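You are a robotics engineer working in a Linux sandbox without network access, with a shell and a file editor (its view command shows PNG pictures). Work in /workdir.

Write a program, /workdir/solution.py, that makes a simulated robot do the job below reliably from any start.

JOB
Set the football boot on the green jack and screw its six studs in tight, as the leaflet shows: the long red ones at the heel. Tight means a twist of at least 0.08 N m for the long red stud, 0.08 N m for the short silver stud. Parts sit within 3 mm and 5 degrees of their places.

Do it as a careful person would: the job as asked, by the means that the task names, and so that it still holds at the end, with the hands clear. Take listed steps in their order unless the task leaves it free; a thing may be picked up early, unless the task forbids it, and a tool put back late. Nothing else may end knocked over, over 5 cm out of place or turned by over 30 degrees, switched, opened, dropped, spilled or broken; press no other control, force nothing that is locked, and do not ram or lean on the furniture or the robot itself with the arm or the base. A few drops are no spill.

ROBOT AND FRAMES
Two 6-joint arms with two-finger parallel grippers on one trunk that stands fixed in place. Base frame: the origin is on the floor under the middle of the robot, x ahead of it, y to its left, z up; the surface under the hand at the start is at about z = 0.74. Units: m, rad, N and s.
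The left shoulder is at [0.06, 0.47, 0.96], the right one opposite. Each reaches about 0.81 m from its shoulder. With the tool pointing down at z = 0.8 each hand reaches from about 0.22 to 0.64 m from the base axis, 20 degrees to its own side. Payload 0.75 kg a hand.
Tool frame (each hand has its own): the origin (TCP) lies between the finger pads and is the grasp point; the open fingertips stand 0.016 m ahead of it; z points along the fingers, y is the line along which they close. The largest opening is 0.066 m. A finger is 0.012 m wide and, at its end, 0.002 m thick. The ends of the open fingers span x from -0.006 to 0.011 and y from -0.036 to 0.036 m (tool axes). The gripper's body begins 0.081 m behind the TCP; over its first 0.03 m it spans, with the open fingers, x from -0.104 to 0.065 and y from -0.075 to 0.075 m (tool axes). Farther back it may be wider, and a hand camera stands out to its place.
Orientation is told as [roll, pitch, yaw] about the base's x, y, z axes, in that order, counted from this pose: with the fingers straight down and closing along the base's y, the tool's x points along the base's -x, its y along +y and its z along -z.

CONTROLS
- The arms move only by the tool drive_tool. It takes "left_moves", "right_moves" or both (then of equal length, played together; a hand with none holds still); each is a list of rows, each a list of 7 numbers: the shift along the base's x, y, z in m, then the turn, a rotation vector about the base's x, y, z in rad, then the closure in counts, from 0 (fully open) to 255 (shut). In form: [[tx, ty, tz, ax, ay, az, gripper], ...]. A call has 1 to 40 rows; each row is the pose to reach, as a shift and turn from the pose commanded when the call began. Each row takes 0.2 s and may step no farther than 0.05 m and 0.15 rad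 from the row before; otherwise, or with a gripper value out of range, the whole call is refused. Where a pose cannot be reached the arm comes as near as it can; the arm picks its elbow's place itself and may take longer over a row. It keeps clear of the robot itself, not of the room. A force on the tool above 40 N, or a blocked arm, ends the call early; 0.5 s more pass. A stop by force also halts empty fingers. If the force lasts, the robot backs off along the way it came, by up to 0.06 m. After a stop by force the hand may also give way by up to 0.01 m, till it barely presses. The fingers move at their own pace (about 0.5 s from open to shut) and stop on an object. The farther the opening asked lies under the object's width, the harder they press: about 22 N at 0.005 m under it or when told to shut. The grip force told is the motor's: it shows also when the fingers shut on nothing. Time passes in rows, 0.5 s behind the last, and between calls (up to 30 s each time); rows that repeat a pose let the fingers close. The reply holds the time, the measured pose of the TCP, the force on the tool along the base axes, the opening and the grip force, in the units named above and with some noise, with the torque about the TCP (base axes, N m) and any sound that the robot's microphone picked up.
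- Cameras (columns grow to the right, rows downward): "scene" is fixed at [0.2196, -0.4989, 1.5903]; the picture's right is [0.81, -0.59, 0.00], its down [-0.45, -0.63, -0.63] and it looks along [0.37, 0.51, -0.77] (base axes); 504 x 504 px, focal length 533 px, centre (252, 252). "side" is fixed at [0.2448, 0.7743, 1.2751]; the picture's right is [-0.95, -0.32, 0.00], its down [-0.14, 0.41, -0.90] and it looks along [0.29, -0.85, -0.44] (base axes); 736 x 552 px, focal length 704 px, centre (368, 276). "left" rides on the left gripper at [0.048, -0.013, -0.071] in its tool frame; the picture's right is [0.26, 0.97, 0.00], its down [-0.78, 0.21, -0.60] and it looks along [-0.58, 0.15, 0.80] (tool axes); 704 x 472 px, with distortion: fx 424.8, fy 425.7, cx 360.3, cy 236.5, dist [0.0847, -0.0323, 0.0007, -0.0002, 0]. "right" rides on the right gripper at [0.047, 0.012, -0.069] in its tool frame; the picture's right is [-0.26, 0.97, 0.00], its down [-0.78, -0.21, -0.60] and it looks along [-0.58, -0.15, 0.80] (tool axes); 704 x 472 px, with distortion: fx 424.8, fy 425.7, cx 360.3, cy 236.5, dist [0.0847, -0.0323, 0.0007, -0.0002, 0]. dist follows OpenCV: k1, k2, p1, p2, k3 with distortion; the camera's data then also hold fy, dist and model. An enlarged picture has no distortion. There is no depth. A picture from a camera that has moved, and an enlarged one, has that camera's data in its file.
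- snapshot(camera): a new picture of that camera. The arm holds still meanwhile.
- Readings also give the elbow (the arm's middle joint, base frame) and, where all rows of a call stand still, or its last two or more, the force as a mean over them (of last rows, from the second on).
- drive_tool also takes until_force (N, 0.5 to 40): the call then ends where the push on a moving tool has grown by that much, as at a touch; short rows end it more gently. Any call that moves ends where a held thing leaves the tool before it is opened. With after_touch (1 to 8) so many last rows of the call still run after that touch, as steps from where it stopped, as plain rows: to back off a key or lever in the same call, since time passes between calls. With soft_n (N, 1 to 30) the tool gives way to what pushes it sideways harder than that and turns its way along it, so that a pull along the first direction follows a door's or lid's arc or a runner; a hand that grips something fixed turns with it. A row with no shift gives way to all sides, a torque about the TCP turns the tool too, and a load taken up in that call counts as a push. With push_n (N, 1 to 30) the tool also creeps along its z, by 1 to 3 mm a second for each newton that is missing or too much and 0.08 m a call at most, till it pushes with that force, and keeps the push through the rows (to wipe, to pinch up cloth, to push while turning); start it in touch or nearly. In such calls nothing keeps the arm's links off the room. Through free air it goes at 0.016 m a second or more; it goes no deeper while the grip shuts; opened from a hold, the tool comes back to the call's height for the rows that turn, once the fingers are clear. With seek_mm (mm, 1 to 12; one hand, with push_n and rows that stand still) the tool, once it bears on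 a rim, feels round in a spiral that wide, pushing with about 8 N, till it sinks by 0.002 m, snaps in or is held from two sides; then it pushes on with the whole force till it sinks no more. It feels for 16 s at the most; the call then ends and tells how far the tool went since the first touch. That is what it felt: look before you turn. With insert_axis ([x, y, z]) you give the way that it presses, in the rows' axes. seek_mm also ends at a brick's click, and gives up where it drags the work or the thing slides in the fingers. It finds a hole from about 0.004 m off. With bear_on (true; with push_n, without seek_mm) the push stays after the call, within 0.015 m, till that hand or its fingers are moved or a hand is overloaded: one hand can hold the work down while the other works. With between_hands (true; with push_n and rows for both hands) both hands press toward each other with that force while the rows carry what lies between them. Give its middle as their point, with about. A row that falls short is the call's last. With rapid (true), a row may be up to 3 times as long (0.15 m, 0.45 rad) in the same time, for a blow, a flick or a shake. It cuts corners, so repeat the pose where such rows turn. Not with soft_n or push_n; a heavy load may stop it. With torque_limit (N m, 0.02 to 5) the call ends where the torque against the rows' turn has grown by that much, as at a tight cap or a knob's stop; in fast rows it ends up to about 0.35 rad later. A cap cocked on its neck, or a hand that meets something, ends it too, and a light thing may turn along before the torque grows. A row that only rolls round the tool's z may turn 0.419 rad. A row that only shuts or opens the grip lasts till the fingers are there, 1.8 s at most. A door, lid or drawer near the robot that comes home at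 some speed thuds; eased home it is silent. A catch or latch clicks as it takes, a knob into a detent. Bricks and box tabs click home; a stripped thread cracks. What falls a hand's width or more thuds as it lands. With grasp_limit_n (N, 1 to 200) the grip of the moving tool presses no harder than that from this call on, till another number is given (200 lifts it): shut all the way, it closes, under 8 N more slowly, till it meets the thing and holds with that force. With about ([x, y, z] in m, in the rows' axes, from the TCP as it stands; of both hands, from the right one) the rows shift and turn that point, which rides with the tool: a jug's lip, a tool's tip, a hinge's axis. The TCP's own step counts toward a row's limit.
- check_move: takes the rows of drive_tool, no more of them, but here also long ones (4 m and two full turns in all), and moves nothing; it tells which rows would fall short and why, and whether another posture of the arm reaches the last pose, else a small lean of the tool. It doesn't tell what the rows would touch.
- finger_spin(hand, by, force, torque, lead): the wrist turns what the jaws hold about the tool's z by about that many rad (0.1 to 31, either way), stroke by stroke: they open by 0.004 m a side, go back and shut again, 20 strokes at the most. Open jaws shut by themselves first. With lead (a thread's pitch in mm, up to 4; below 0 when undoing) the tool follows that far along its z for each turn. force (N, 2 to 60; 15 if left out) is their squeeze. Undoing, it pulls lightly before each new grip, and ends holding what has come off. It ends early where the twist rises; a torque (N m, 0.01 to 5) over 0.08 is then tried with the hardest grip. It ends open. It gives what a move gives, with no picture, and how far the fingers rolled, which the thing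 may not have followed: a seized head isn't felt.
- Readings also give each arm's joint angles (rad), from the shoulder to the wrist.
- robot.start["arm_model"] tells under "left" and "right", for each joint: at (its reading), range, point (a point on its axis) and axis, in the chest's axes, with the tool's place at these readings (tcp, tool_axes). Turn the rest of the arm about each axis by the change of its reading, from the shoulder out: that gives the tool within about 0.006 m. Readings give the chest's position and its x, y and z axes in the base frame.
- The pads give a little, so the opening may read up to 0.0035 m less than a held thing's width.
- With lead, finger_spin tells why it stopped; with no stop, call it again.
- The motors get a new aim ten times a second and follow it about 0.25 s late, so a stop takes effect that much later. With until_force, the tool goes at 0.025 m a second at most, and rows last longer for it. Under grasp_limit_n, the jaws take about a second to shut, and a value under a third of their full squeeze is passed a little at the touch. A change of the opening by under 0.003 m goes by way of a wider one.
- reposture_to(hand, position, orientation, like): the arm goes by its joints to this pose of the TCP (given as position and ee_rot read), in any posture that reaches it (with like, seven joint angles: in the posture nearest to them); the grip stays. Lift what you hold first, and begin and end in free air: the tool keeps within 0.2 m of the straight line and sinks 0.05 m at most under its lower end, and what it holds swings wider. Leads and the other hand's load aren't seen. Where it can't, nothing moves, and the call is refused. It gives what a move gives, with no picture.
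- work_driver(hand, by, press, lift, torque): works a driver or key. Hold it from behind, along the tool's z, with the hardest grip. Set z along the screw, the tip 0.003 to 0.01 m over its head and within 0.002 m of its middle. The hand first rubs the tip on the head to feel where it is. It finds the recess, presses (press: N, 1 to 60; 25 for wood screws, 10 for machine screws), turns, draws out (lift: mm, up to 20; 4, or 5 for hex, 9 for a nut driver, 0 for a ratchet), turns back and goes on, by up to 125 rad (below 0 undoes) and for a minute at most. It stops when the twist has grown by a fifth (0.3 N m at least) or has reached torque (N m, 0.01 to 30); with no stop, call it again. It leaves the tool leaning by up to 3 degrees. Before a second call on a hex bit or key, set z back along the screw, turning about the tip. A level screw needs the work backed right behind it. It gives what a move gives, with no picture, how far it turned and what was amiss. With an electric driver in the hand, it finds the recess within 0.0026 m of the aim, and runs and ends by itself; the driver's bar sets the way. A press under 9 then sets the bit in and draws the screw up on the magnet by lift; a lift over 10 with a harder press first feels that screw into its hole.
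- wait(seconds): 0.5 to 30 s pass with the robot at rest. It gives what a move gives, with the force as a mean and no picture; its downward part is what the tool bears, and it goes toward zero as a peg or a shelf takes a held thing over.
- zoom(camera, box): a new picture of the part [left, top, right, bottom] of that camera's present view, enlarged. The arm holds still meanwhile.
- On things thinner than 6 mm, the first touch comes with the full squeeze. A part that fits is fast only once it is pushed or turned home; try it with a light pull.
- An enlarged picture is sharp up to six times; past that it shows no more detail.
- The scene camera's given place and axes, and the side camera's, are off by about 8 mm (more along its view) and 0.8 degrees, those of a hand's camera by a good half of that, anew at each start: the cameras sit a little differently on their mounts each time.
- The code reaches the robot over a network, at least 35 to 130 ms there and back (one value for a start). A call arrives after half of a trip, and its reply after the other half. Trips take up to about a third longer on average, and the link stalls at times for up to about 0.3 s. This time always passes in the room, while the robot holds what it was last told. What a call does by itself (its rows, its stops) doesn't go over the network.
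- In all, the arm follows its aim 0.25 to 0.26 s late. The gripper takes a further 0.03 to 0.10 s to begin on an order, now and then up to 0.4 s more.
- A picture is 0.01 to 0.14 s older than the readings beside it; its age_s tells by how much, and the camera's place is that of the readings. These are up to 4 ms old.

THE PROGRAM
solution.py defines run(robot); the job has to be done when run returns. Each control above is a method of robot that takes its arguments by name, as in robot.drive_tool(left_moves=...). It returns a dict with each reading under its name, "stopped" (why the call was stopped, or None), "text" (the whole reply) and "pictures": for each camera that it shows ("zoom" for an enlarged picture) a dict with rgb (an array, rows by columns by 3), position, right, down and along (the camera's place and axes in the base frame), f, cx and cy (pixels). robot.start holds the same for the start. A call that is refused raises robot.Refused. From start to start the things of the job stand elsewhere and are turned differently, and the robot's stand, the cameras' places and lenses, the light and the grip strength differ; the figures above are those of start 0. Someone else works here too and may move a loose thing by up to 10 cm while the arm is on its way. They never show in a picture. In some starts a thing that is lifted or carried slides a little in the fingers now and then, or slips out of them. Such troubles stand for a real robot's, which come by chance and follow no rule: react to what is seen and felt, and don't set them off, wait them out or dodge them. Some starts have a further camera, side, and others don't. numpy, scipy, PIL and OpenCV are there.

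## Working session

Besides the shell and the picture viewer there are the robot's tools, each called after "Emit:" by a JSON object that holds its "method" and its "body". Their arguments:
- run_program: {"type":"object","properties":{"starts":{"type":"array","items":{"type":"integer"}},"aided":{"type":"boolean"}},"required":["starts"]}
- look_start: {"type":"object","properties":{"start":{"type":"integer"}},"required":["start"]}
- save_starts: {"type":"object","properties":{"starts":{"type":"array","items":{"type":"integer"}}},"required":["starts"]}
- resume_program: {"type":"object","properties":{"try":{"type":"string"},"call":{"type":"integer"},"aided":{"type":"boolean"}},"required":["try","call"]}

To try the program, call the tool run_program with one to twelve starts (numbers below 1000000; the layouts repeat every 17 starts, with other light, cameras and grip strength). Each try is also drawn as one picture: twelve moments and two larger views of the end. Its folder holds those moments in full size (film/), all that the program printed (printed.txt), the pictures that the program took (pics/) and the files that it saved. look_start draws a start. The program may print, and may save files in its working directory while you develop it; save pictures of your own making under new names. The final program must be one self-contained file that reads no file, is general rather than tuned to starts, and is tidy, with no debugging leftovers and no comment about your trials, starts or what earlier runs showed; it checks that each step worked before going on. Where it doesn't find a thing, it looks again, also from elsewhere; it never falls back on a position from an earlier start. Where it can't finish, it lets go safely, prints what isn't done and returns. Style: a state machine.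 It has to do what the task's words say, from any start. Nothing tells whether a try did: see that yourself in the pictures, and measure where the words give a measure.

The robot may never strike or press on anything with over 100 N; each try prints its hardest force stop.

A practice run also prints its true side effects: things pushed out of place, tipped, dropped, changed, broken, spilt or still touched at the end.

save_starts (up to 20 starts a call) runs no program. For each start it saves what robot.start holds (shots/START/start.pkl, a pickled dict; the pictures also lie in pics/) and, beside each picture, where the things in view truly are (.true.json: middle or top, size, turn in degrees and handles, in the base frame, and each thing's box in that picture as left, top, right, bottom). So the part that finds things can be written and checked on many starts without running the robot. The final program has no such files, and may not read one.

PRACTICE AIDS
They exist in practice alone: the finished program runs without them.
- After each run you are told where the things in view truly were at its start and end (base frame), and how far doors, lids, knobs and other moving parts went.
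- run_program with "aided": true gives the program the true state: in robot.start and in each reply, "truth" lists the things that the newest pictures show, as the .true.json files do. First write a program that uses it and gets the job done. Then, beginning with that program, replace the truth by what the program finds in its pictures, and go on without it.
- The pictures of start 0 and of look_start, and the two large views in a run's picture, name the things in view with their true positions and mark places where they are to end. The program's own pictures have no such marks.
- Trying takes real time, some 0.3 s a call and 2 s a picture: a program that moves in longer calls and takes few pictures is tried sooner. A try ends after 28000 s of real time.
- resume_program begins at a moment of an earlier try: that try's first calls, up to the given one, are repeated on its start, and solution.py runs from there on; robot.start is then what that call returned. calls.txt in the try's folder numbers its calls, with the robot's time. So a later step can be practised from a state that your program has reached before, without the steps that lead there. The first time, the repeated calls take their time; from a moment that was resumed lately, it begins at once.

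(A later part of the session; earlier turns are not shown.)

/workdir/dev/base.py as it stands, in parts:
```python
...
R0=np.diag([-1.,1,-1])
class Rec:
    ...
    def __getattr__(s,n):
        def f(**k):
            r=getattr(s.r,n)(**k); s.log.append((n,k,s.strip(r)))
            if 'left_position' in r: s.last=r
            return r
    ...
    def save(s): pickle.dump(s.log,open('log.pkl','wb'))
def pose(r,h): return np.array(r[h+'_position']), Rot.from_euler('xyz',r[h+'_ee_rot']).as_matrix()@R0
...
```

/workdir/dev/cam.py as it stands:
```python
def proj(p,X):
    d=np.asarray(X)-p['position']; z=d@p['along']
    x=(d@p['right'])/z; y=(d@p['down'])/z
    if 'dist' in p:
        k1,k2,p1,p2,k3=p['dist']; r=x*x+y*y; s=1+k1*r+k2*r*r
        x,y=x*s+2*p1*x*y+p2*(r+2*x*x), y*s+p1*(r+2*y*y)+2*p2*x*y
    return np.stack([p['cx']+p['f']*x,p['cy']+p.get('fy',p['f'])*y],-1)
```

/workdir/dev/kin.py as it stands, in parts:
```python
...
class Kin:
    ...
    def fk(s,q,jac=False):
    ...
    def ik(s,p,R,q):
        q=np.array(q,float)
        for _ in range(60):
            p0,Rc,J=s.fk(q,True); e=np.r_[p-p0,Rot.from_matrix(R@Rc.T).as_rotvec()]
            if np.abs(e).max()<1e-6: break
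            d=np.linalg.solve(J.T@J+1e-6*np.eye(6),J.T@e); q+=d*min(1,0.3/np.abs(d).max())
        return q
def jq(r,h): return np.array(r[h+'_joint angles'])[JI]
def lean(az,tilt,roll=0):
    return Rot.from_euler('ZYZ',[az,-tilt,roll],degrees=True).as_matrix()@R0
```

View /workdir/tmp/a.png

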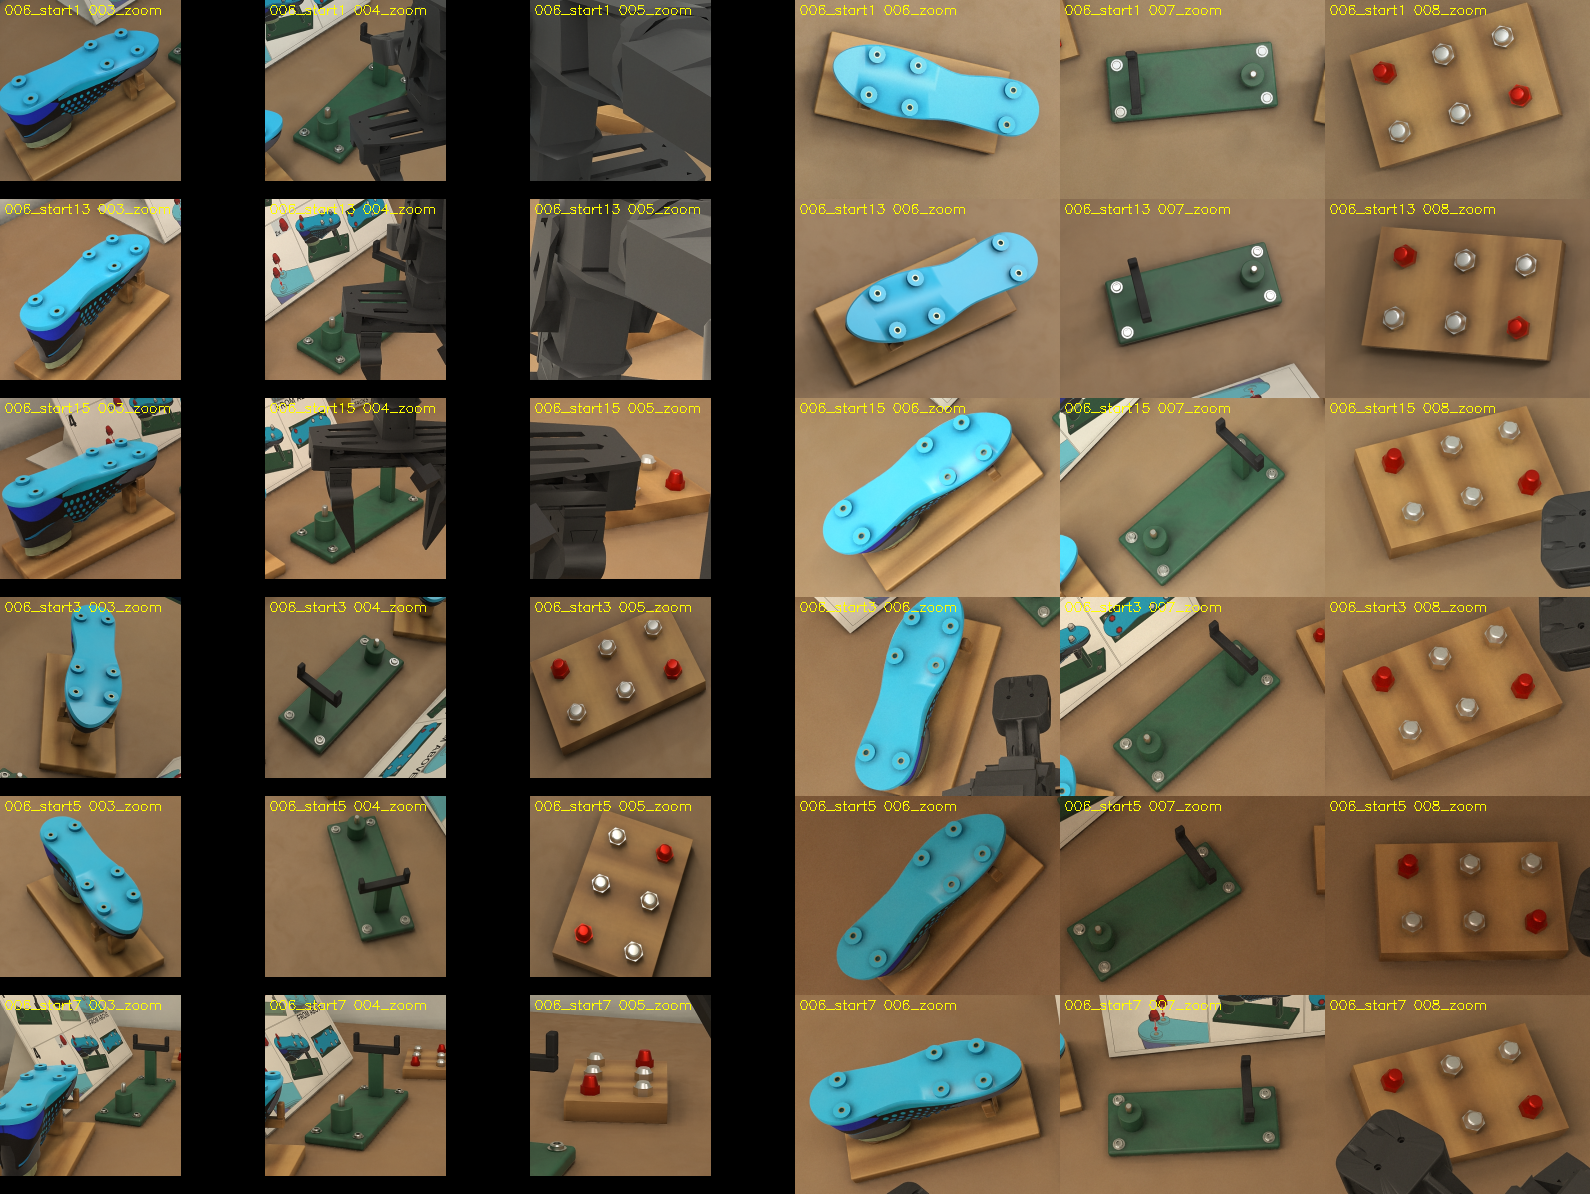

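```bash
cd /workdir; cat > dev/off.py <<'EOF'
import json,glob,sys,os
exec(open('/workdir/dev/base.py').read()); exec(open('/workdir/dev/kin.py').read()); exec(open('/workdir/dev/cam.py').read())
from scipy.optimize import least_squares
from scipy import ndimage as ndi
np.set_printoptions(precision=2,suppress=True,linewidth=200)
def load(f):
    p=json.load(open(f[:-4]+'.json'))
    p={k:(np.array(v) if isinstance(v,list) else v) for k,v in p.items()}
    p['rgb']=cv2.imread(f)[...,::-1].copy(); return p
EOF
cat > tmp/boot.py <<'EOF'
exec(open('dev/off.py').read())
def sockets(rgb):
    a=cv2.GaussianBlur(rgb.astype(np.float32),(0,0),0.8)
    c=(a[...,2]-a[...,0])/(a[...,2]+20)
    m=(c>0.25)&(a[...,1]>a[...,0]+25)&(a[...,2]>90)
    m=ndi.binary_opening(m,iterations=2)
    lab,n=ndi.label(m); m=lab==np.argmax(np.bincount(lab.ravel())[1:])+1
    h=ndi.binary_fill_holes(m)&~m
    lab,n=ndi.label(h); out=[]
    for i in range(1,n+1):
        b=lab==i
        if b.sum()<25: continue
        bb=ndi.binary_dilation(b,iterations=2); ring=ndi.binary_dilation(b,iterations=3)&~bb
        d=a[...,2]-a[...,0]; ref=np.median(d[ring])
        w=np.clip((0.8*ref-d)/(0.6*ref),0,1)*bb
        y,x=ndi.center_of_mass(w); out.append((x+.5,y+.5,w.sum()))
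    return np.array(out),m
M0=np.array([[-.018,-.088,0],[.018,-.088,0],[-.024,.025,0],[.024,.025,0],[-.023,.075,0],[.023,.075,0]])
obs=[]
for run in sorted(glob.glob('runs/006*')):
    L=pickle.load(open(run+'/log.pkl','rb')); t=L[0][2]['truth'][0]
    R=Rot.from_euler('z',t['yaw'],degrees=True).as_matrix(); c=np.array([*t['centre'][:2],0.870])
    for k in (3,6):
        p=load(f'{run}/pics/00{k}_zoom.png'); s,m=sockets(p['rgb'])
        uv=proj(p,M0@R.T+c)
        for it in range(3):
            D=np.linalg.norm(uv[:,None]-s[None,:,:2],axis=2); j=D.argmin(1); uv=uv+np.median(s[j,:2]-uv,0)
        ok=D.min(1)<18
        print(run,k,len(s),ok.sum())
        if ok.sum()>=5: obs.append((p,R,c,ok,s[j],m))
def res(x):
    M=x[:18].reshape(6,3); r=[]
    for i,(p,R,c,ok,s,m) in enumerate(obs):
        d=x[18+6*i:24+6*i]
        r+=[((proj(p,M@(Rot.from_rotvec(d[3:]).as_matrix()@R).T+c+d[:3])-s[:,:2])[ok]/0.2).ravel(),d[:3]/0.012,d[3:]/0.01]
    return np.concatenate(r)
o=least_squares(res,np.r_[M0.ravel(),np.zeros(6*len(obs))],x_scale=0.001,loss='soft_l1')
print(o.x[:18].reshape(6,3)*1000, np.sqrt(np.mean(o.fun**2))); print(o.x[18:].reshape(-1,6)*1000)
pickle.dump((o.x,obs),open('tmp/boot.pkl','wb'))
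EOF
python3 tmp/boot.py
```

```text
runs/006_start1 3 6 6
runs/006_start1 6 6 6
runs/006_start13 3 6 6
runs/006_start13 6 6 6
runs/006_start15 3 6 6
runs/006_start15 6 6 6
runs/006_start3 3 12 0
runs/006_start3 6 6 6
runs/006_start5 3 12 0
runs/006_start5 6 11 0
runs/006_start7 3 2 0
runs/006_start7 6 6 6
[[-22.57 -86.82  -2.91]
 [ 18.42 -86.97  -2.82]
 [-27.6   26.98  -2.59]
 [ 22.38  26.77  -2.53]
 [-23.54  76.44  -2.47]
 [ 24.45  76.23  -2.37]] 0.38177621904563674
[[  4.03   3.24   6.55 -11.49  -0.79  15.31]
 [-11.73  -0.75  -1.51   0.36   3.12  -4.47]
 [ -1.35  -2.64 -13.34  10.3    8.47  -8.75]
 [ -2.52   4.67  -1.53   3.72  -2.63  -6.16]
 [  0.34   4.87  -5.44  -1.47  12.33  14.3 ]
 [  8.21 -10.15   1.37  -6.75  -6.15   8.24]
 [  5.91   1.35   7.93   3.15  -9.59  -6.45]
 [ -4.87   0.39   3.45   4.21   5.23  -1.6 ]]
scipy/ndimage/_measurements.py:1550: RuntimeWarning: invalid value encountered in scalar divide
  results = [sum_labels(input * grids[dir].astype(float), labels, index) / normalizer
```

```bash
cd /workdir; cat >> dev/off.py <<'EOF'
SOCK=np.array([[-22.21,-86.9,0],[18.79,-86.9,0],[-27.72,26.87,0],[22.28,26.87,0],[-23.85,76.33,0],[24.15,76.33,0]])/1000
def fitpose(p,M,uv,R,c):
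    f=lambda d:(proj(p,M@(Rot.from_rotvec(d[3:]).as_matrix()@R).T+c+d[:3])-uv).ravel()/0.15
    o=least_squares(lambda d:np.r_[f(d),d[:3]/0.02,d[3:]/0.015],np.zeros(6),x_scale=0.01)
    return Rot.from_rotvec(o.x[3:]).as_matrix()@R,c+o.x[:3],np.sqrt(np.mean(f(o.x)**2))*0.15
def sample(p,X):
    uv=proj(p,X).astype(np.float32)-0.5
    return cv2.remap(p['rgb'],uv[...,0],uv[...,1],cv2.INTER_LINEAR)
EOF
cat > tmp/boot2.py <<'EOF'
exec(open('dev/off.py').read())
x,obs=pickle.load(open('tmp/boot.pkl','rb'))
V=[]
for p,R,c,ok,s,m in obs:
    R,c,e=fitpose(p,SOCK,s[:,:2],R,c); V.append((p,R,c,m)); print(round(e,2),(p['position']-c)@R)
# outline from overhead views
for i in (1,3):
    p,R,c,m=V[i]
    xs=np.arange(-50,50,0.1); 
    print('view',i)
    for y in list(range(-120,121,10)):
        X=np.stack([xs,xs*0+y,xs*0-8],-1)/1000@R.T+c
        uv=proj(p,X)-0.5; v=ndi.map_coordinates(m.astype(float),uv.T[::-1],order=1)>0.5
        if v.any(): print(f'{y}:[{xs[v].min():.1f},{xs[v].max():.1f}] w{xs[v].max()-xs[v].min():.1f}',end='  ')
    ys=np.arange(-140,140,0.1); X=np.stack([*np.meshgrid(xs[::10],ys),np.full((len(ys),100),-10)],-1)/1000@R.T+c
    uv=proj(p,X)-0.5; v=(ndi.map_coordinates(m.astype(float),[uv[...,1],uv[...,0]],order=1)>0.5).any(1); print('\ny',ys[v].min(),ys[v].max())
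# stereo on the side
ims=[]
ys=np.arange(-135,135,0.3); zs=np.arange(10,-135,-0.3)
p,R,c,m=V[4]
for xx in (-2,24):
    Y,Z=np.meshgrid(ys,zs); o=sample(p,np.stack([Y*0+xx,Y,Z],-1)/1000@R.T+c)
    o[(abs((Y+10)%20-10)<0.15)|(abs((Z+10)%20-10)<0.15)]=255
    ims.append(o)
cv2.imwrite('tmp/a.png',np.vstack(ims)[...,::-1])
for y0 in (-35,-20,-5,10):
  print('y',y0,end=': ')
  for z0 in range(-10,-75,-5):
    Y,Z=np.meshgrid(np.arange(-7,7,0.3)+y0,np.arange(-4,4,0.3)+z0); best=[]
    for xx in np.arange(0,36,0.5):
      for sl in (-0.2,0,0.3,0.6,1):
        A=[sample(V[i][0],np.stack([xx+sl*(Z-z0),Y,Z],-1)/1000@V[i][1].T+V[i][2])[...,2].astype(float).ravel() for i in (0,2,4)]
        best.append((np.corrcoef(A).sum()/6-.5,xx))
    b=max(best); print(f'{z0}:{b[1]}({b[0]:.2f})',end=' ')
  print()
EOF
python3 tmp/boot2.py
```

```text
0.02 [ 0.58 -0.21  0.57]
0.02 [-0.08  0.25  0.94]
0.03 [ 0.48 -0.45  0.54]
0.02 [-0.09  0.42  0.95]
0.03 [ 0.65 -0.33  0.41]
0.03 [0.38 0.09 0.92]
0.03 [ 0.31 -0.14  0.87]
0.03 [0.53 0.17 0.89]
view 1
-120:[-16.4,13.0] w29.4  -110:[-28.0,24.7] w52.7  -100:[-33.3,29.9] w63.2  -90:[-34.7,31.5] w66.2  -80:[-34.9,31.4] w66.3  -70:[-34.3,30.9] w65.2  -60:[-33.8,29.6] w63.4  -50:[-33.6,28.1] w61.7  -40:[-33.2,26.2] w59.4  -30:[-32.9,24.8] w57.7  -20:[-33.1,24.7] w57.8  -10:[-34.5,25.9] w60.4  0:[-36.4,28.4] w64.8  10:[-38.2,30.9] w69.1  20:[-39.4,33.3] w72.7  30:[-40.6,35.1] w75.7  40:[-41.2,36.8] w78.0  50:[-40.9,37.9] w78.8  60:[-40.2,37.9] w78.1  70:[-38.5,37.3] w75.8  80:[-35.7,35.9] w71.6  90:[-31.5,33.7] w65.2  100:[-26.5,29.6] w56.1  110:[-19.4,23.8] w43.2  120:[-7.6,14.1] w21.7  
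y -124.60000000000088 123.09999999998502
view 3
-120:[-16.9,14.5] w31.4  -110:[-28.1,24.9] w53.0  -100:[-33.2,29.9] w63.1  -90:[-34.8,31.4] w66.2  -80:[-34.7,31.4] w66.1  -70:[-34.5,30.9] w65.4  -60:[-33.8,29.5] w63.3  -50:[-33.2,27.9] w61.1  -40:[-32.9,26.0] w58.9  -30:[-32.6,24.7] w57.3  -20:[-33.0,24.6] w57.6  -10:[-34.2,25.9] w60.1  0:[-36.4,28.4] w64.8  10:[-38.2,30.9] w69.1  20:[-39.5,33.0] w72.5  30:[-40.4,35.5] w75.9  40:[-41.1,37.0] w78.1  50:[-41.1,37.8] w78.9  60:[-40.3,38.0] w78.3  70:[-38.6,37.2] w75.8  80:[-36.0,35.8] w71.8  90:[-32.4,33.5] w65.9  100:[-27.5,29.8] w57.3  110:[-21.1,24.5] w45.6  120:[-11.5,16.3] w27.8  
y -125.40000000000083 125.0999999999849
y -35: -10:24.5(0.97) -15:16.0(0.90) -20:12.0(0.82) -25:22.5(0.99) -30:21.5(0.91) -35:21.0(0.97) -40:20.5(0.96) -45:19.5(0.97) -50:18.5(0.97) -55:17.5(0.97) -60:16.0(0.98) -65:14.5(0.98) -70:13.0(0.97) 
y -20: -10:24.0(0.99) -15:22.5(0.96) -20:11.0(0.92) -25:21.0(0.99) -30:21.5(0.99) -35:21.0(0.99) -40:20.0(0.98) -45:19.0(0.99) -50:18.0(0.98) -55:17.0(0.99) -60:16.0(0.99) -65:15.0(0.97) -70:13.5(0.97) 
y -5: -10:26.5(0.98) -15:18.0(0.97) -20:12.0(0.95) -25:24.0(0.98) -30:23.0(0.96) -35:22.0(0.96) -40:21.5(0.95) -45:21.0(0.96) -50:19.5(0.95) -55:18.5(0.93) -60:17.0(0.97) -65:15.0(0.96) -70:13.0(0.84) 
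y 10: -10:30.0(0.98) -15:26.5(0.97) -20:16.5(0.92) -25:28.0(0.98) -30:28.0(0.95) -35:26.5(0.96) -40:24.5(0.88) -45:22.5(0.95) -50:22.0(0.96) -55:20.5(0.93) -60:18.5(0.86) -65:15.5(0.69) -70:17.5(0.70) 
```

View /workdir/tmp/a.png

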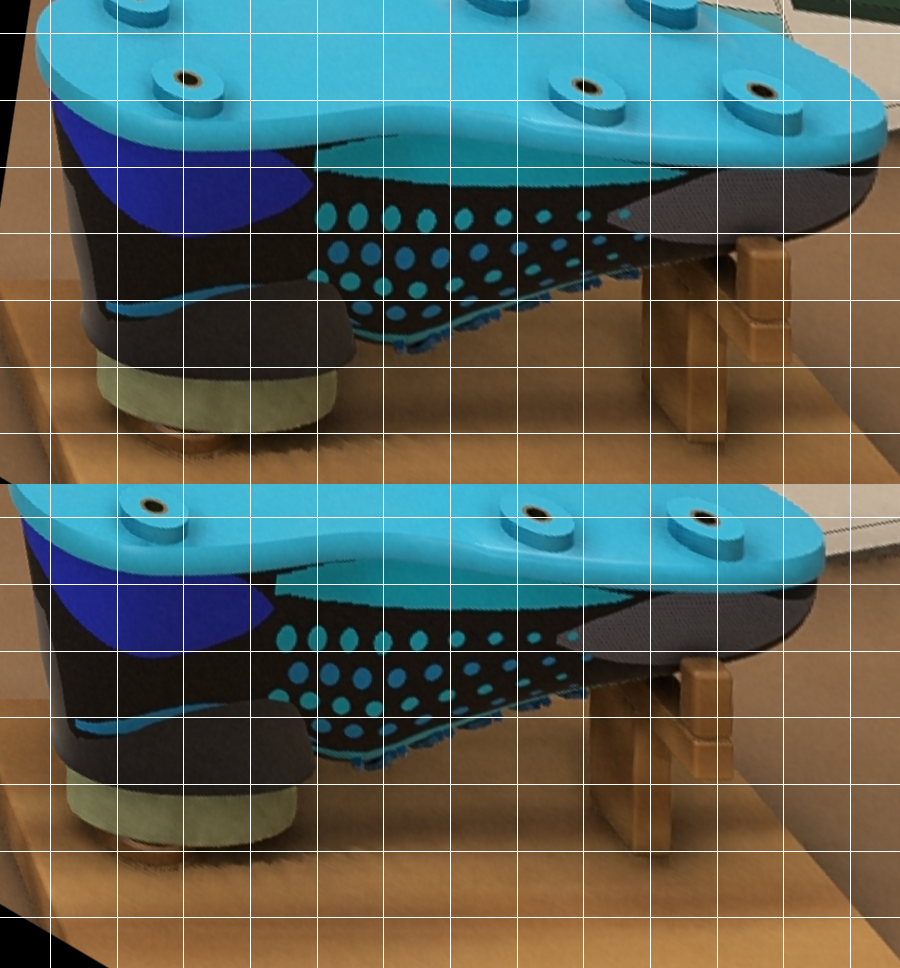

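```bash
cd /workdir; sed -i 's/^SOCK=.*/SOCK=np.array([[-20.5,-86.9,0],[20.5,-86.9,0],[-26.0,26.87,0],[24.0,26.87,0],[-22.14,76.33,0],[25.86,76.33,0]])\/1000/' dev/off.py
cat > dev/arm0.py <<'EOF'
SOCK=np.array([[-20.5,-86.9,0],[20.5,-86.9,0],[-26.0,26.87,0],[24.0,26.87,0],[-22.14,76.33,0],[25.86,76.33,0]])/1000
HW=np.array([3,15.5,8,3.5,4.5,5])/1000
class Arm:
    def __init__(s,rb,h):
        s.rb=rb; s.h=h; s.K=Kin(rb.start,h); s.g=0; s.c=np.array([0,-8,-4,0,0,0])/1000
        p=rb.start['pictures'][h]; t,R=pose(rb.start,h)
        s.cp=R.T@(p['position']-t); s.cR=R.T@np.array([p['right'],p['down'],p['along']]).T; s.pic=p
        s.mask=cv2.dilate((cv2.GaussianBlur(p['rgb'],(0,0),2).max(2)<62).astype(np.uint8),np.ones((31,31)))>0
    def home(s,p,o):
        s.rb.reposture_to(hand=s.h,position=list(p),orientation=list(o)); s.pc=np.array(p); s.Rc=Rot.from_euler('xyz',o).as_matrix()@R0
    def q(s): return s.K.ik(*pose(s.rb.last,s.h),jq(s.rb.last,s.h))
    def send(s,qs):
        rows=[]
        for q in qs:
            p,R=s.K.fk(q); rows.append([float(x) for x in [*(p-s.pc),*Rot.from_matrix(R@s.Rc.T).as_rotvec(),s.g]])
        r=s.rb.drive_tool(**{s.h+'_moves':rows}); s.pc,s.Rc=p,R
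        s.rb.log[-1][2]['qc']=qs[-1]
        if r['stopped']: s.pc,s.Rc=pose(r,s.h); print(r['stopped'])
    def move(s,qd):
        q=s.q(); d=qd-q; n=int(np.ceil(max(np.abs(d[:3]).sum()/0.07,np.abs(d).sum()/0.13,1)))
        off=s.c+HW*np.sign(d)*(abs(d)>0.0008)
        qs=[q+d*(i+1)/n+off for i in range(n)]+[qd+off]
        for i in range(0,len(qs),40): s.send(qs[i:i+40])
        s.rb.log[-1][2]['qd']=qd; s.rb.log[-1][2]['d']=d
    def campic(s,p,R):
        C=R@s.cR; return dict(s.pic,position=p+R@s.cp,right=C[:,0],down=C[:,1],along=C[:,2])
EOF
cat dev/base.py dev/kin.py dev/cam.py dev/arm0.py > solution.py; cat >> solution.py <<'EOF'
def run(robot):
    rb=Rec(robot); rng=np.random.default_rng(1)
    try:
        t=robot.start['truth'][0]
        S=SOCK@Rot.from_euler('z',t['yaw'],degrees=True).as_matrix().T+[*t['centre'][:2],0.87]
        A={h:Arm(rb,h) for h in ('left','right')}
        for h,sg in (('left',1),('right',-1)): A[h].home([0.35,0.4*sg,1.0],[0,0,0])
        for h,sg,N in (('left',1,22),('right',-1,12)):
            a=A[h]; q0=a.q(); views=[]
            for it in range(6000):
                az=rng.uniform(-100,40) if h=='left' else rng.uniform(10,110)
                R=lean(az,rng.uniform(0,50),rng.uniform(-25,25)); p=S.mean(0)+[rng.uniform(-.2,.1),rng.uniform(-.25,.25),rng.uniform(0.06,0.15)]
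                w=p-0.2*R[:,2]-[0.06,0.47*sg,0.96]
                if not 0.33<np.linalg.norm(w)<0.585: continue
                c=a.campic(p,R)
                if ((S-c['position'])@c['along']).min()<0.08: continue
                uv=proj(c,S)
                if (uv<35).any() or (uv>[670,440]).any() or a.mask[uv[:,1].astype(int),uv[:,0].astype(int)].any(): continue
                q=a.K.ik(p,R,q0)
                if q[4]<0.3 or q[4]>2.05 or abs(q[3])>1.4: continue
                views.append(q)
                if len(views)>=N: break
            print(h,len(views))
            q=q0
            for k in range(len(views)):
                i=np.argmin([np.abs(v-q).sum() for v in views]); qn=views.pop(i)
                if a.K.fk((q+qn)/2)[0][2]<0.93: a.move((q+qn)/2-[0,0.06,0,0,0,0])
                q=qn; a.move(q); rb.snapshot(camera=h)
                if k==5:
                    for j in range(6):
                        for s_ in (1,-1):
                            a.move(q+s_*0.03*np.eye(6)[j]); a.move(q); rb.snapshot(camera=h)
            a.move(q-[0,0.1,0,0,0,0]); a.move(q0)
    finally:
        rb.save()
EOF
```

```text
(no output)
```

Emit:
{"method": "run_program", "body": {"starts": [2,12,11], "aided": true}}

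```text
start 2: the program ran to its end; ended at 190 s after 147 calls; force stops 0; side effects: none; picture: runs/007_start2/film.png
truly, at the start (base frame, m): football boot middle [0.444, 0.176, 0.816], turned 165.0 degrees; long red stud middle [0.5, -0.333, 0.767], turned -65.0 degrees; long red stud middle [0.503, -0.221, 0.767], turned -65.0 degrees; short silver stud middle [0.458, -0.242, 0.764], turned -65.0 degrees; short silver stud middle [0.479, -0.288, 0.764], turned -65.0 degrees; short silver stud middle [0.524, -0.267, 0.764], turned -65.0 degrees; short silver stud middle [0.545, -0.312, 0.764], turned -65.0 degrees; stud block middle [0.501, -0.277, 0.75], turned -65.0 degrees; carrying board middle [0.445, 0.176, 0.787], turned 165.0 degrees
truly, at the end (base frame, m): football boot middle [0.444, 0.176, 0.816], turned 165.0 degrees; long red stud middle [0.5, -0.333, 0.767], turned -65.0 degrees; long red stud middle [0.503, -0.221, 0.767], turned -65.0 degrees; short silver stud middle [0.458, -0.242, 0.764], turned -65.0 degrees; short silver stud middle [0.479, -0.288, 0.764], turned -65.0 degrees; short silver stud middle [0.524, -0.267, 0.764], turned -65.0 degrees; short silver stud middle [0.545, -0.312, 0.764], turned -65.0 degrees; stud block middle [0.501, -0.277, 0.75], turned -65.0 degrees; carrying board middle [0.445, 0.176, 0.787], turned 165.0 degrees
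left 22
right 12

start 12: the program ran to its end; ended at 171 s after 147 calls; force stops 0; side effects: none; picture: runs/007_start12/film.png
truly, at the start (base frame, m): football boot middle [0.428, 0.145, 0.816], turned 176.0 degrees; long red stud middle [0.539, -0.395, 0.767], turned -61.0 degrees; long red stud middle [0.535, -0.283, 0.767], turned -61.0 degrees; short silver stud middle [0.491, -0.307, 0.764], turned -61.0 degrees; short silver stud middle [0.515, -0.351, 0.764], turned -61.0 degrees; short silver stud middle [0.559, -0.327, 0.764], turned -61.0 degrees; short silver stud middle [0.583, -0.371, 0.764], turned -61.0 degrees; carrying board middle [0.429, 0.145, 0.787], turned 176.0 degrees; stud block middle [0.537, -0.339, 0.75], turned -61.0 degrees
truly, at the end (base frame, m): football boot middle [0.428, 0.145, 0.816], turned 176.0 degrees; long red stud middle [0.539, -0.395, 0.767], turned -61.0 degrees; long red stud middle [0.535, -0.283, 0.767], turned -61.0 degrees; short silver stud middle [0.491, -0.307, 0.764], turned -61.0 degrees; short silver stud middle [0.515, -0.351, 0.764], turned -61.0 degrees; short silver stud middle [0.559, -0.327, 0.764], turned -61.0 degrees; short silver stud middle [0.583, -0.371, 0.764], turned -61.0 degrees; stud block middle [0.537, -0.339, 0.75], turned -61.0 degrees; carrying board middle [0.429, 0.145, 0.787], turned 176.0 degrees
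left 22
right 12

start 11: the program ran to its end; ended at 178 s after 148 calls; force stops 0; side effects: none; picture: runs/007_start11/film.png
truly, at the start (base frame, m): football boot middle [0.478, 0.232, 0.816], turned 164.0 degrees; long red stud middle [0.533, -0.376, 0.767], turned -80.0 degrees; long red stud middle [0.565, -0.269, 0.767], turned -80.0 degrees; short silver stud middle [0.516, -0.278, 0.764], turned -80.0 degrees; short silver stud middle [0.524, -0.327, 0.764], turned -80.0 degrees; short silver stud middle [0.574, -0.318, 0.764], turned -80.0 degrees; short silver stud middle [0.583, -0.367, 0.764], turned -80.0 degrees; carrying board middle [0.478, 0.231, 0.787], turned 164.0 degrees; stud block middle [0.549, -0.322, 0.75], turned -80.0 degrees
truly, at the end (base frame, m): football boot middle [0.478, 0.232, 0.816], turned 164.0 degrees; long red stud middle [0.533, -0.376, 0.767], turned -80.0 degrees; long red stud middle [0.565, -0.269, 0.767], turned -80.0 degrees; short silver stud middle [0.516, -0.278, 0.764], turned -80.0 degrees; short silver stud middle [0.524, -0.327, 0.764], turned -80.0 degrees; short silver stud middle [0.574, -0.318, 0.764], turned -80.0 degrees; short silver stud middle [0.583, -0.367, 0.764], turned -80.0 degrees; carrying board middle [0.478, 0.231, 0.787], turned 164.0 degrees; stud block middle [0.549, -0.322, 0.75], turned -80.0 degrees
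left 22
right 12
```

```bash
cd /workdir; cat > tmp/err.py <<'EOF'
exec(open('dev/off.py').read())
src=open('tmp/boot.py').read(); exec(src[src.index('def sockets'):src.index('M0=')].replace('b.sum()<25','b.sum()<8'))
out={}
for run in sorted(glob.glob('runs/007*')):
    L=pickle.load(open(run+'/log.pkl','rb')); t=L[0][2]['truth'][0]
    Rb=Rot.from_euler('z',t['yaw'],degrees=True).as_matrix(); c=np.array([*t['centre'][:2],0.870]); S=SOCK@Rb.T+c
    fs=sorted(glob.glob(run+'/pics/*.png'))[4:]; k=0; D=[]
    for n,kw,r in L:
        if 'left_position' in r: last=r
        if n!='snapshot': continue
        p=load(fs[k]); k+=1; h=kw['camera']; s,m=sockets(p['rgb'])
        s=s[np.isfinite(s).all(1)] if len(s) else s
        if len(s)<5: continue
        uv=proj(p,S); best=None
        for a in range(6):
            for b in range(len(s)):
                u=uv+s[b,:2]-uv[a]; dd=np.linalg.norm(u[:,None]-s[None,:,:2],axis=2); sc=np.minimum(dd.min(1),25).sum()
                if best is None or sc<best[0]: best=(sc,dd)
        j=best[1].argmin(1); ok=best[1].min(1)<25
        if ok.sum()<5: continue
        C=np.array([p['right'],p['down'],p['along']]).T
        def cam(d):
            C2=Rot.from_rotvec(d[3:]).as_matrix()@C; return dict(p,position=p['position']+d[:3],right=C2[:,0],down=C2[:,1],along=C2[:,2])
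        o=least_squares(lambda d:(proj(cam(d),S[ok])-s[j[ok],:2]).ravel(),np.zeros(6),x_scale=0.01)
        e=np.sqrt(np.mean(o.fun**2))
        if e>0.3: continue
        tp,tR=pose(last,h); dt=o.x[:3]+(Rot.from_rotvec(o.x[3:]).as_matrix()-np.eye(3))@(tp-p['position'])
        p.pop('rgb'); D.append((h,last,p,ok,s[j,:2],o.x))
        if run.endswith('t2') and h=='left': print(h[0],(jq(last,h)*100).astype(int),''.join('+' if x>.005 else '-' if x<-.005 else '.' for x in last['d']),np.round(dt*1000,1),np.round(o.x[3:]*1000).astype(int),round(e,2))
    out[run]=(L[0][2],D,Rb,c); print(run,len(D),k)
pickle.dump(out,open('tmp/err.pkl','wb'))
EOF
python3 tmp/err.py 2>/dev/null
```

```text
runs/007_start11 23 58
runs/007_start12 41 58
l [ 78 -33 210   2 125   1] +-++-- [  1.9 -10.6  -8.3] [ -2 -43   3] 0.05
l [ 49 -22 214   9 105 -71] -+++-- [-1.1 -9.1 -8.7] [ 12 -36  -2] 0.05
l [ 56   1 190   8 112 -96] ++-.+- [-3.8 -8.9 -9.6] [ 11 -36  -2] 0.03
l [ 52   6 178   1 127 -62] --++++ [-1.4 -8.6 -9.7] [ 12 -39  -1] 0.04
l [ 52 -13 193  27  96 -34] +-++-+ [  1.3 -12.   -6.4] [ 10 -35   5] 0.03
l [ 53 -13 193  27  97 -34] --.... [  1.  -11.6  -6.3] [ 10 -35   5] 0.05
l [ 52 -13 193  28  97 -35] +-.... [  1.2 -11.7  -6.4] [ 10 -34   5] 0.04
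l [ 52 -13 193  28  96 -34] .-.... [  1.1 -11.8  -6.3] [  9 -36   5] 0.04
l [ 53 -11 193  28  97 -34] .+.+.- [  0.9 -12.1  -6.7] [ 10 -35   5] 0.05
l [ 53 -11 193  27  97 -33] ..-..+ [  1.1 -12.   -6.7] [ 10 -36   5] 0.04
l [ 52 -12 194  27  96 -34] .++... [  0.9 -11.8  -6.6] [  9 -35   4] 0.03
l [ 52 -12 193  27  97 -34] ...--. [  1.  -11.7  -6.5] [ 10 -35   5] 0.03
l [ 53 -11 193  27  97 -34] ...+.. [  1.  -11.9  -6.4] [ 10 -36   5] 0.03
l [ 53 -12 193  27  97 -33] ....-. [  0.9 -11.7  -6.7] [  9 -36   5] 0.03
l [ 52 -13 193  27  97 -33] ....+. [  1.1 -12.2  -6.6] [ 10 -35   5] 0.03
l [ 52 -12 193  27  97 -33] .....- [  1.  -11.8  -6.5] [  9 -35   4] 0.04
l [ 52 -11 193  28  97 -34] .....+ [  0.9 -11.9  -6.7] [ 10 -36   5] 0.04
l [  29   -6  188    9  131 -132] -+--+- [-4.5 -5.3 -9.8] [ 28 -30   3] 0.03
l [   9   -9  195   63  131 -136] .--+++ [ -5.9 -10.1 -10.2] [ 39 -10   9] 0.05
l [  24   23  171   27  118 -167] ++---+ [ -7.2  -6.5 -10.5] [ 31 -23   0] 0.06
l [ 90  -9 199 -27  82  48] ++---+ [  2.6 -14.8  -3.1] [-18 -39 -16] 0.03
l [113  14 184 -31 112 133] ++--++ [  4.9 -11.   -5.9] [-25 -44 -17] 0.04
l [119  35 144 -20 124 145] ++-+++ [  4.3 -10.6  -5.8] [-25 -46  -7] 0.03
l [ 94  31 158  -1 125 112] --+++- [ 4.  -8.3 -9.7] [ -8 -51  -4] 0.04
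l [122  57 103  -9 156 141] ++--++ [ 3.6 -9.2 -8.6] [-23 -51   6] 0.05
l [ 112    1  218 -107   69  144] --+--- [ -0.8 -19.5  -1.1] [-28 -15 -46] 0.03
runs/007_start2 28 58
```

```bash
cd /workdir; cat > tmp/err2.py <<'EOF'
exec(open('dev/off.py').read())
out=pickle.load(open('tmp/err.pkl','rb'))
def frames(K,q):
    R=np.eye(3); t=np.zeros(3); P=[];A=[]
    Rs=Rot.from_rotvec(K.ax*(np.array(q)-K.at)[:,None]).as_matrix()
    for i in range(6):
        P.append(R@K.pt[i]+t); A.append(R@K.ax[i]); t=t+R@(K.pt[i]-Rs[i]@K.pt[i]); R=R@Rs[i]
    return np.array(P),np.array(A),R@K.tcp+t,R@K.R
def grav(K,q):
    P,A,p,R=frames(K,q); g=np.array([0,0,-9.81]); tau=np.zeros(6)
    for n,m,c in ((2,1.2,(P[1]+P[2])/2),(3,1.0,(P[2]+P[4])/2),(4,0.4,P[4]),(6,1.0,p-0.11*R[:,2]-0.008*R[:,0])):
        tau[:n]+=np.sum(A[:n]*np.cross(c-P[:n],m*g),1)
    return tau
for run,(st,D,Rb,c) in out.items():
  for h in ('left','right'):
    K=Kin(st,h); DD=[d for d in D if d[0]==h]
    if len(DD)<8: continue
    rows=[]
    for _,last,p,ok,uv,x in DD:
        t,R=pose(last,h); C=np.array([p['right'],p['down'],p['along']]).T
        q=K.ik(t,R,jq(last,h)); rows.append((q,grav(K,q),R.T@(p['position']-t),R.T@C,p,ok,uv))
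    print(run,h,len(rows),'ik-vs-joint',np.std([r[0]-jq(d[1],h) for r,d in zip(rows,DD)],0)*1000,'cam',np.std([r[2] for r in rows],0)*1000)
    for name,pr in (('off',(0.03,1e-6,1e-6,1e-6)),('off+sag',(0.03,0.01,1e-6,1e-6)),('off+gain',(0.03,1e-6,0.02,1e-6)),('off+sag+gain',(0.03,0.01,0.02,1e-6)),('off+sag+base',(0.03,0.01,1e-6,0.005))):
        sig=np.r_[[pr[0]]*6,[pr[1]]*6,[pr[2]]*6,[0.004]*3,[0.008]*3,[0.0004]*3,0.005,[pr[3]]*6]
        def f(z):
            x=z*sig; r=[]; S=SOCK@(Rot.from_euler('z',x[27]).as_matrix()@Rb).T+c+x[24:27]
            S=(S-K.pt[1])@Rot.from_rotvec(x[31:34]).as_matrix().T+K.pt[1]+x[28:31]
            for q,g,cp,cR,p,ok,uv in rows:
                t,R=K.fk(q+x[:6]+x[6:12]*g+x[12:18]*(q-K.at)); C=R@Rot.from_rotvec(x[21:24]).as_matrix()@cR
                r.append((proj(dict(p,position=t+R@(cp+x[18:21]),right=C[:,0],down=C[:,1],along=C[:,2]),S[ok])-uv[ok]).ravel())
            return np.concatenate(r)
        o=least_squares(lambda z:np.r_[f(z)/0.6,z],np.zeros(len(sig))); x=o.x*sig*1000
        print('  ',name,round(np.sqrt(np.mean(f(o.x)**2)),2),*([] if 'sag' not in name else ['off',x[:6].round(0),'sag',x[6:12].round(1),'gain',x[12:18].round(0),'cam',x[18:24].round(1),x[28:].round(1) if 'base' in name else '']))
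EOF
python3 tmp/err2.py | sed 's/\. / /g; s/  */ /g'
```

```text
runs/007_start11 left 23 ik-vs-joint [0.99 0.81 0.82 1.16 0.96 1.6 ] cam [0.36 0.39 0.3 ]
 off 0.3
 off+sag 0.31 off [ -5 4 -14 5 20 -32.] sag [ 0 -0.6 1.5 0.5 1.9 3.4] gain [-0 0 0 -0 -0 -0.] cam [ 1.1 -0.8 -0.9 5.2 8.3 2.6] 
 off+gain 0.27
 off+sag+gain 0.25 off [ -9 8 -19 6 16 -32.] sag [-0 -0.6 2.2 8 -0.6 2.3] gain [-7 -2 0 6 -0 -1.] cam [ 1.1 -1.3 -1.8 3.6 7 2.9] 
 off+sag+base 0.21 off [ 1 -2 -8 5 19 -30.] sag [ 0 -0.1 1.4 3.9 2.2 0.8] gain [-0 0 -0 0 -0 -0.] cam [ 1 -1.6 -0.9 2 8.9 2.8] [-4.5 -1.7 -1.6 3.7 -2.6 0 ]
runs/007_start12 left 26 ik-vs-joint [0.57 0.73 1.16 0.88 1.12 1.18] cam [0.56 0.26 0.18]
 off 0.32
 off+sag 0.35 off [-9 6 -4 2 33 -7.] sag [ 0 -0.4 -0.2 -2.1 1.9 0.2] gain [-0 -0 0 0 -0 -0.] cam [-2.6 3 5.3 6.5 3.4 -0.4] 
 off+gain 0.33
 off+sag+gain 0.3 off [-11 18 -21 1 35 -6.] sag [ 0 -0.8 1.3 7.8 5.7 0.4] gain [-10 1 3 7 7 -2.] cam [-2.5 3.1 4.3 6.8 1.7 0.6] 
 off+sag+base 0.27 off [-2 -3 -2 1 30 -5.] sag [ 0 -0 0.9 2.3 1.3 0.7] gain [-0 0 -0 0 0 -0.] cam [-2.5 3.4 5.7 7.5 2.7 0.1] [-5.5 1.2 -1.8 0.1 -2.5 -0.1]
runs/007_start12 right 15 ik-vs-joint [0.79 0.99 1.15 0.76 1.3 0.96] cam [0.14 0.15 0.2 ]
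 off 0.34
 off+sag 0.34 off [-25 12 -12 52 32 -2.] sag [ 0 -0.4 -1.2 -9.2 3.8 0.4] gain [-0 0 0 -0 -0 0.] cam [-8.1 -0.4 5.4 -2.5 -7.8 -0.1] 
 off+gain 0.32
 off+sag+gain 0.32 off [-14 20 -9 54 24 -11.] sag [-0 0.5 -4 -2.9 2.7 0.2] gain [-31 -11 -3 15 0 -8.] cam [-4.8 2.1 2.6 -2.5 0.5 -1.1] 
 off+sag+base 0.33 off [-24 -7 -6 51 32 -3.] sag [ 0 0.4 -0.5 -7 -0.6 0.3] gain [-0 -0 0 0 -0 -0.] cam [-7 -0.5 5.2 -0.5 -6 -0.1] [-1.6 -2.8 2.2 -2.6 -3 0.7]
runs/007_start2 left 26 ik-vs-joint [0.68 0.9 0.97 0.95 0.93 0.92] cam [0.37 0.24 0.22]
 off 0.34
 off+sag 0.33 off [ 24 -11 6 -40 -31 26.] sag [0 0.6 0.3 5.3 1.1 2.4] gain [ 0 0 -0 0 0 0.] cam [-4.7 -3.8 11.1 4.5 -3.9 0.5] 
 off+gain 0.32
 off+sag+gain 0.28 off [ 26 -1 27 -40 -31 25.] sag [ 0 -0.7 -1.6 8.4 3.2 -0.5] gain [ 6 9 -4 2 -1 2.] cam [-4.4 -3.4 10.6 6 -3.8 -0 ] 
 off+sag+base 0.26 off [ 15 -4 5 -40 -30 23.] sag [ 0 0 -0.7 3.9 3.4 0.7] gain [ 0 -0 -0 0 -0 -0.] cam [-4.6 -3.4 11.5 4.8 -5 -0.2] [ 6.3 1.1 -1.5 -1.2 -4.2 0.4]
```

```bash
cd /workdir
cat > tmp/mv.py <<'EOF'
exec(open('dev/off.py').read())
src=open('tmp/err2.py').read(); exec(src[src.index('def frames'):src.index('for run')])
for run in sorted(glob.glob('runs/007*')):
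    L=pickle.load(open(run+'/log.pkl','rb'))
    for h in ('left','right'):
        K=Kin(L[0][2],h); E=[];Dd=[];G=[];PE=[]
        for n,k,r in L:
            if 'qd' in r and h+'_moves' in k:
                q=K.ik(*pose(r,h),jq(r,h)); E.append(r['qc']-q); Dd.append(r['d']); G.append(grav(K,q)); PE.append(pose(r,h)[0]-K.fk(r['qd'])[0])
        E=np.array(E)*1000;Dd=np.array(Dd);G=np.array(G)
        s=''
        for j in range(6):
            m=abs(Dd[:,j])>0.02; A=np.c_[np.ones(m.sum()),np.sign(Dd[m,j])]
            if j in(1,2): A=np.c_[G[m,j],A[:,1],G[m,j]*A[:,1]]
            x=np.linalg.lstsq(A,E[m,j],rcond=None)[0]; s+=f' J{j+1} {x.round(1)}~{np.std(A@x-E[m,j]):.1f}'
        print(run[-7:],h[0],' '.join(s.split()),np.std(PE,0)*1000)
print(G.mean(0),G.std(0))
EOF
python3 tmp/mv.py; python3 - <<'EOF'
import cv2,numpy as np
ims=[]
for f in ('013_left','003_left','006_left','014_right','004_right','007_right'):
    a=cv2.imread(f'/workdir/runs/004_start0/pics/{f}.png')[60:360,120:620]
    ims.append((255*(a/255.)**0.55).astype(np.uint8))
cv2.imwrite('/workdir/tmp/a.png',np.vstack([np.hstack(ims[:3]),np.hstack(ims[3:])]))
EOF
```

```text
start11 l J1 [0.4 2.7]~2.1 J2 [-1.7 3.5 1.1]~2.1 J3 [-1.7 26.3 -3.6]~3.3 J4 [0.9 4.4]~3.7 J5 [0.6 5. ]~2.7 J6 [0.2 4.6]~2.3 [0.79 0.64 2.95]
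start11 r J1 [-0.3 0.3]~1.9 J2 [-1.8 3. 1. ]~1.4 J3 [-1.2 11.7 -1.2]~4.2 J4 [1.2 1.6]~3.4 J5 [-1.6 5.1]~3.2 J6 [-2.8 3.3]~4.3 [1.09 0.88 2.94]
start12 l J1 [0.6 1.3]~2.3 J2 [-1.8 4.2 1. ]~2.3 J3 [-1.7 2.5 1.1]~3.7 J4 [0.4 4.3]~4.2 J5 [0.6 4.4]~3.2 J6 [0.1 2.5]~3.2 [0.88 0.98 2.61]
start12 r J1 [-0.1 2.3]~1.8 J2 [-1.7 8.5 0.5]~1.9 J3 [-1.6 12. -0.9]~3.4 J4 [1.9 2.9]~2.9 J5 [-0.8 3.4]~2.8 J6 [-0.4 1.8]~2.9 [0.55 0.81 2.86]
_start2 l J1 [-0.9 1.9]~2.3 J2 [-1.7 2.1 1.1]~1.4 J3 [-1.6 12.9 -0.8]~2.7 J4 [1.1 3.9]~4.2 J5 [-1.3 4. ]~2.6 J6 [-1. 2.4]~3.4 [0.78 0.51 2.97]
_start2 r J1 [-0.5 1.3]~2.8 J2 [-1.7 9.4 0.5]~2.9 J3 [-1.8 48.6 -7.1]~4.7 J4 [0.4 3.3]~3.7 J5 [-0.8 2.6]~4.7 J6 [-0.6 3.8]~3.3 [1.06 0.82 3.48]
[ 0.   12.2   5.79 -0.17  0.23 -0.  ] [0.   1.71 0.09 0.19 0.11 0.01]
```

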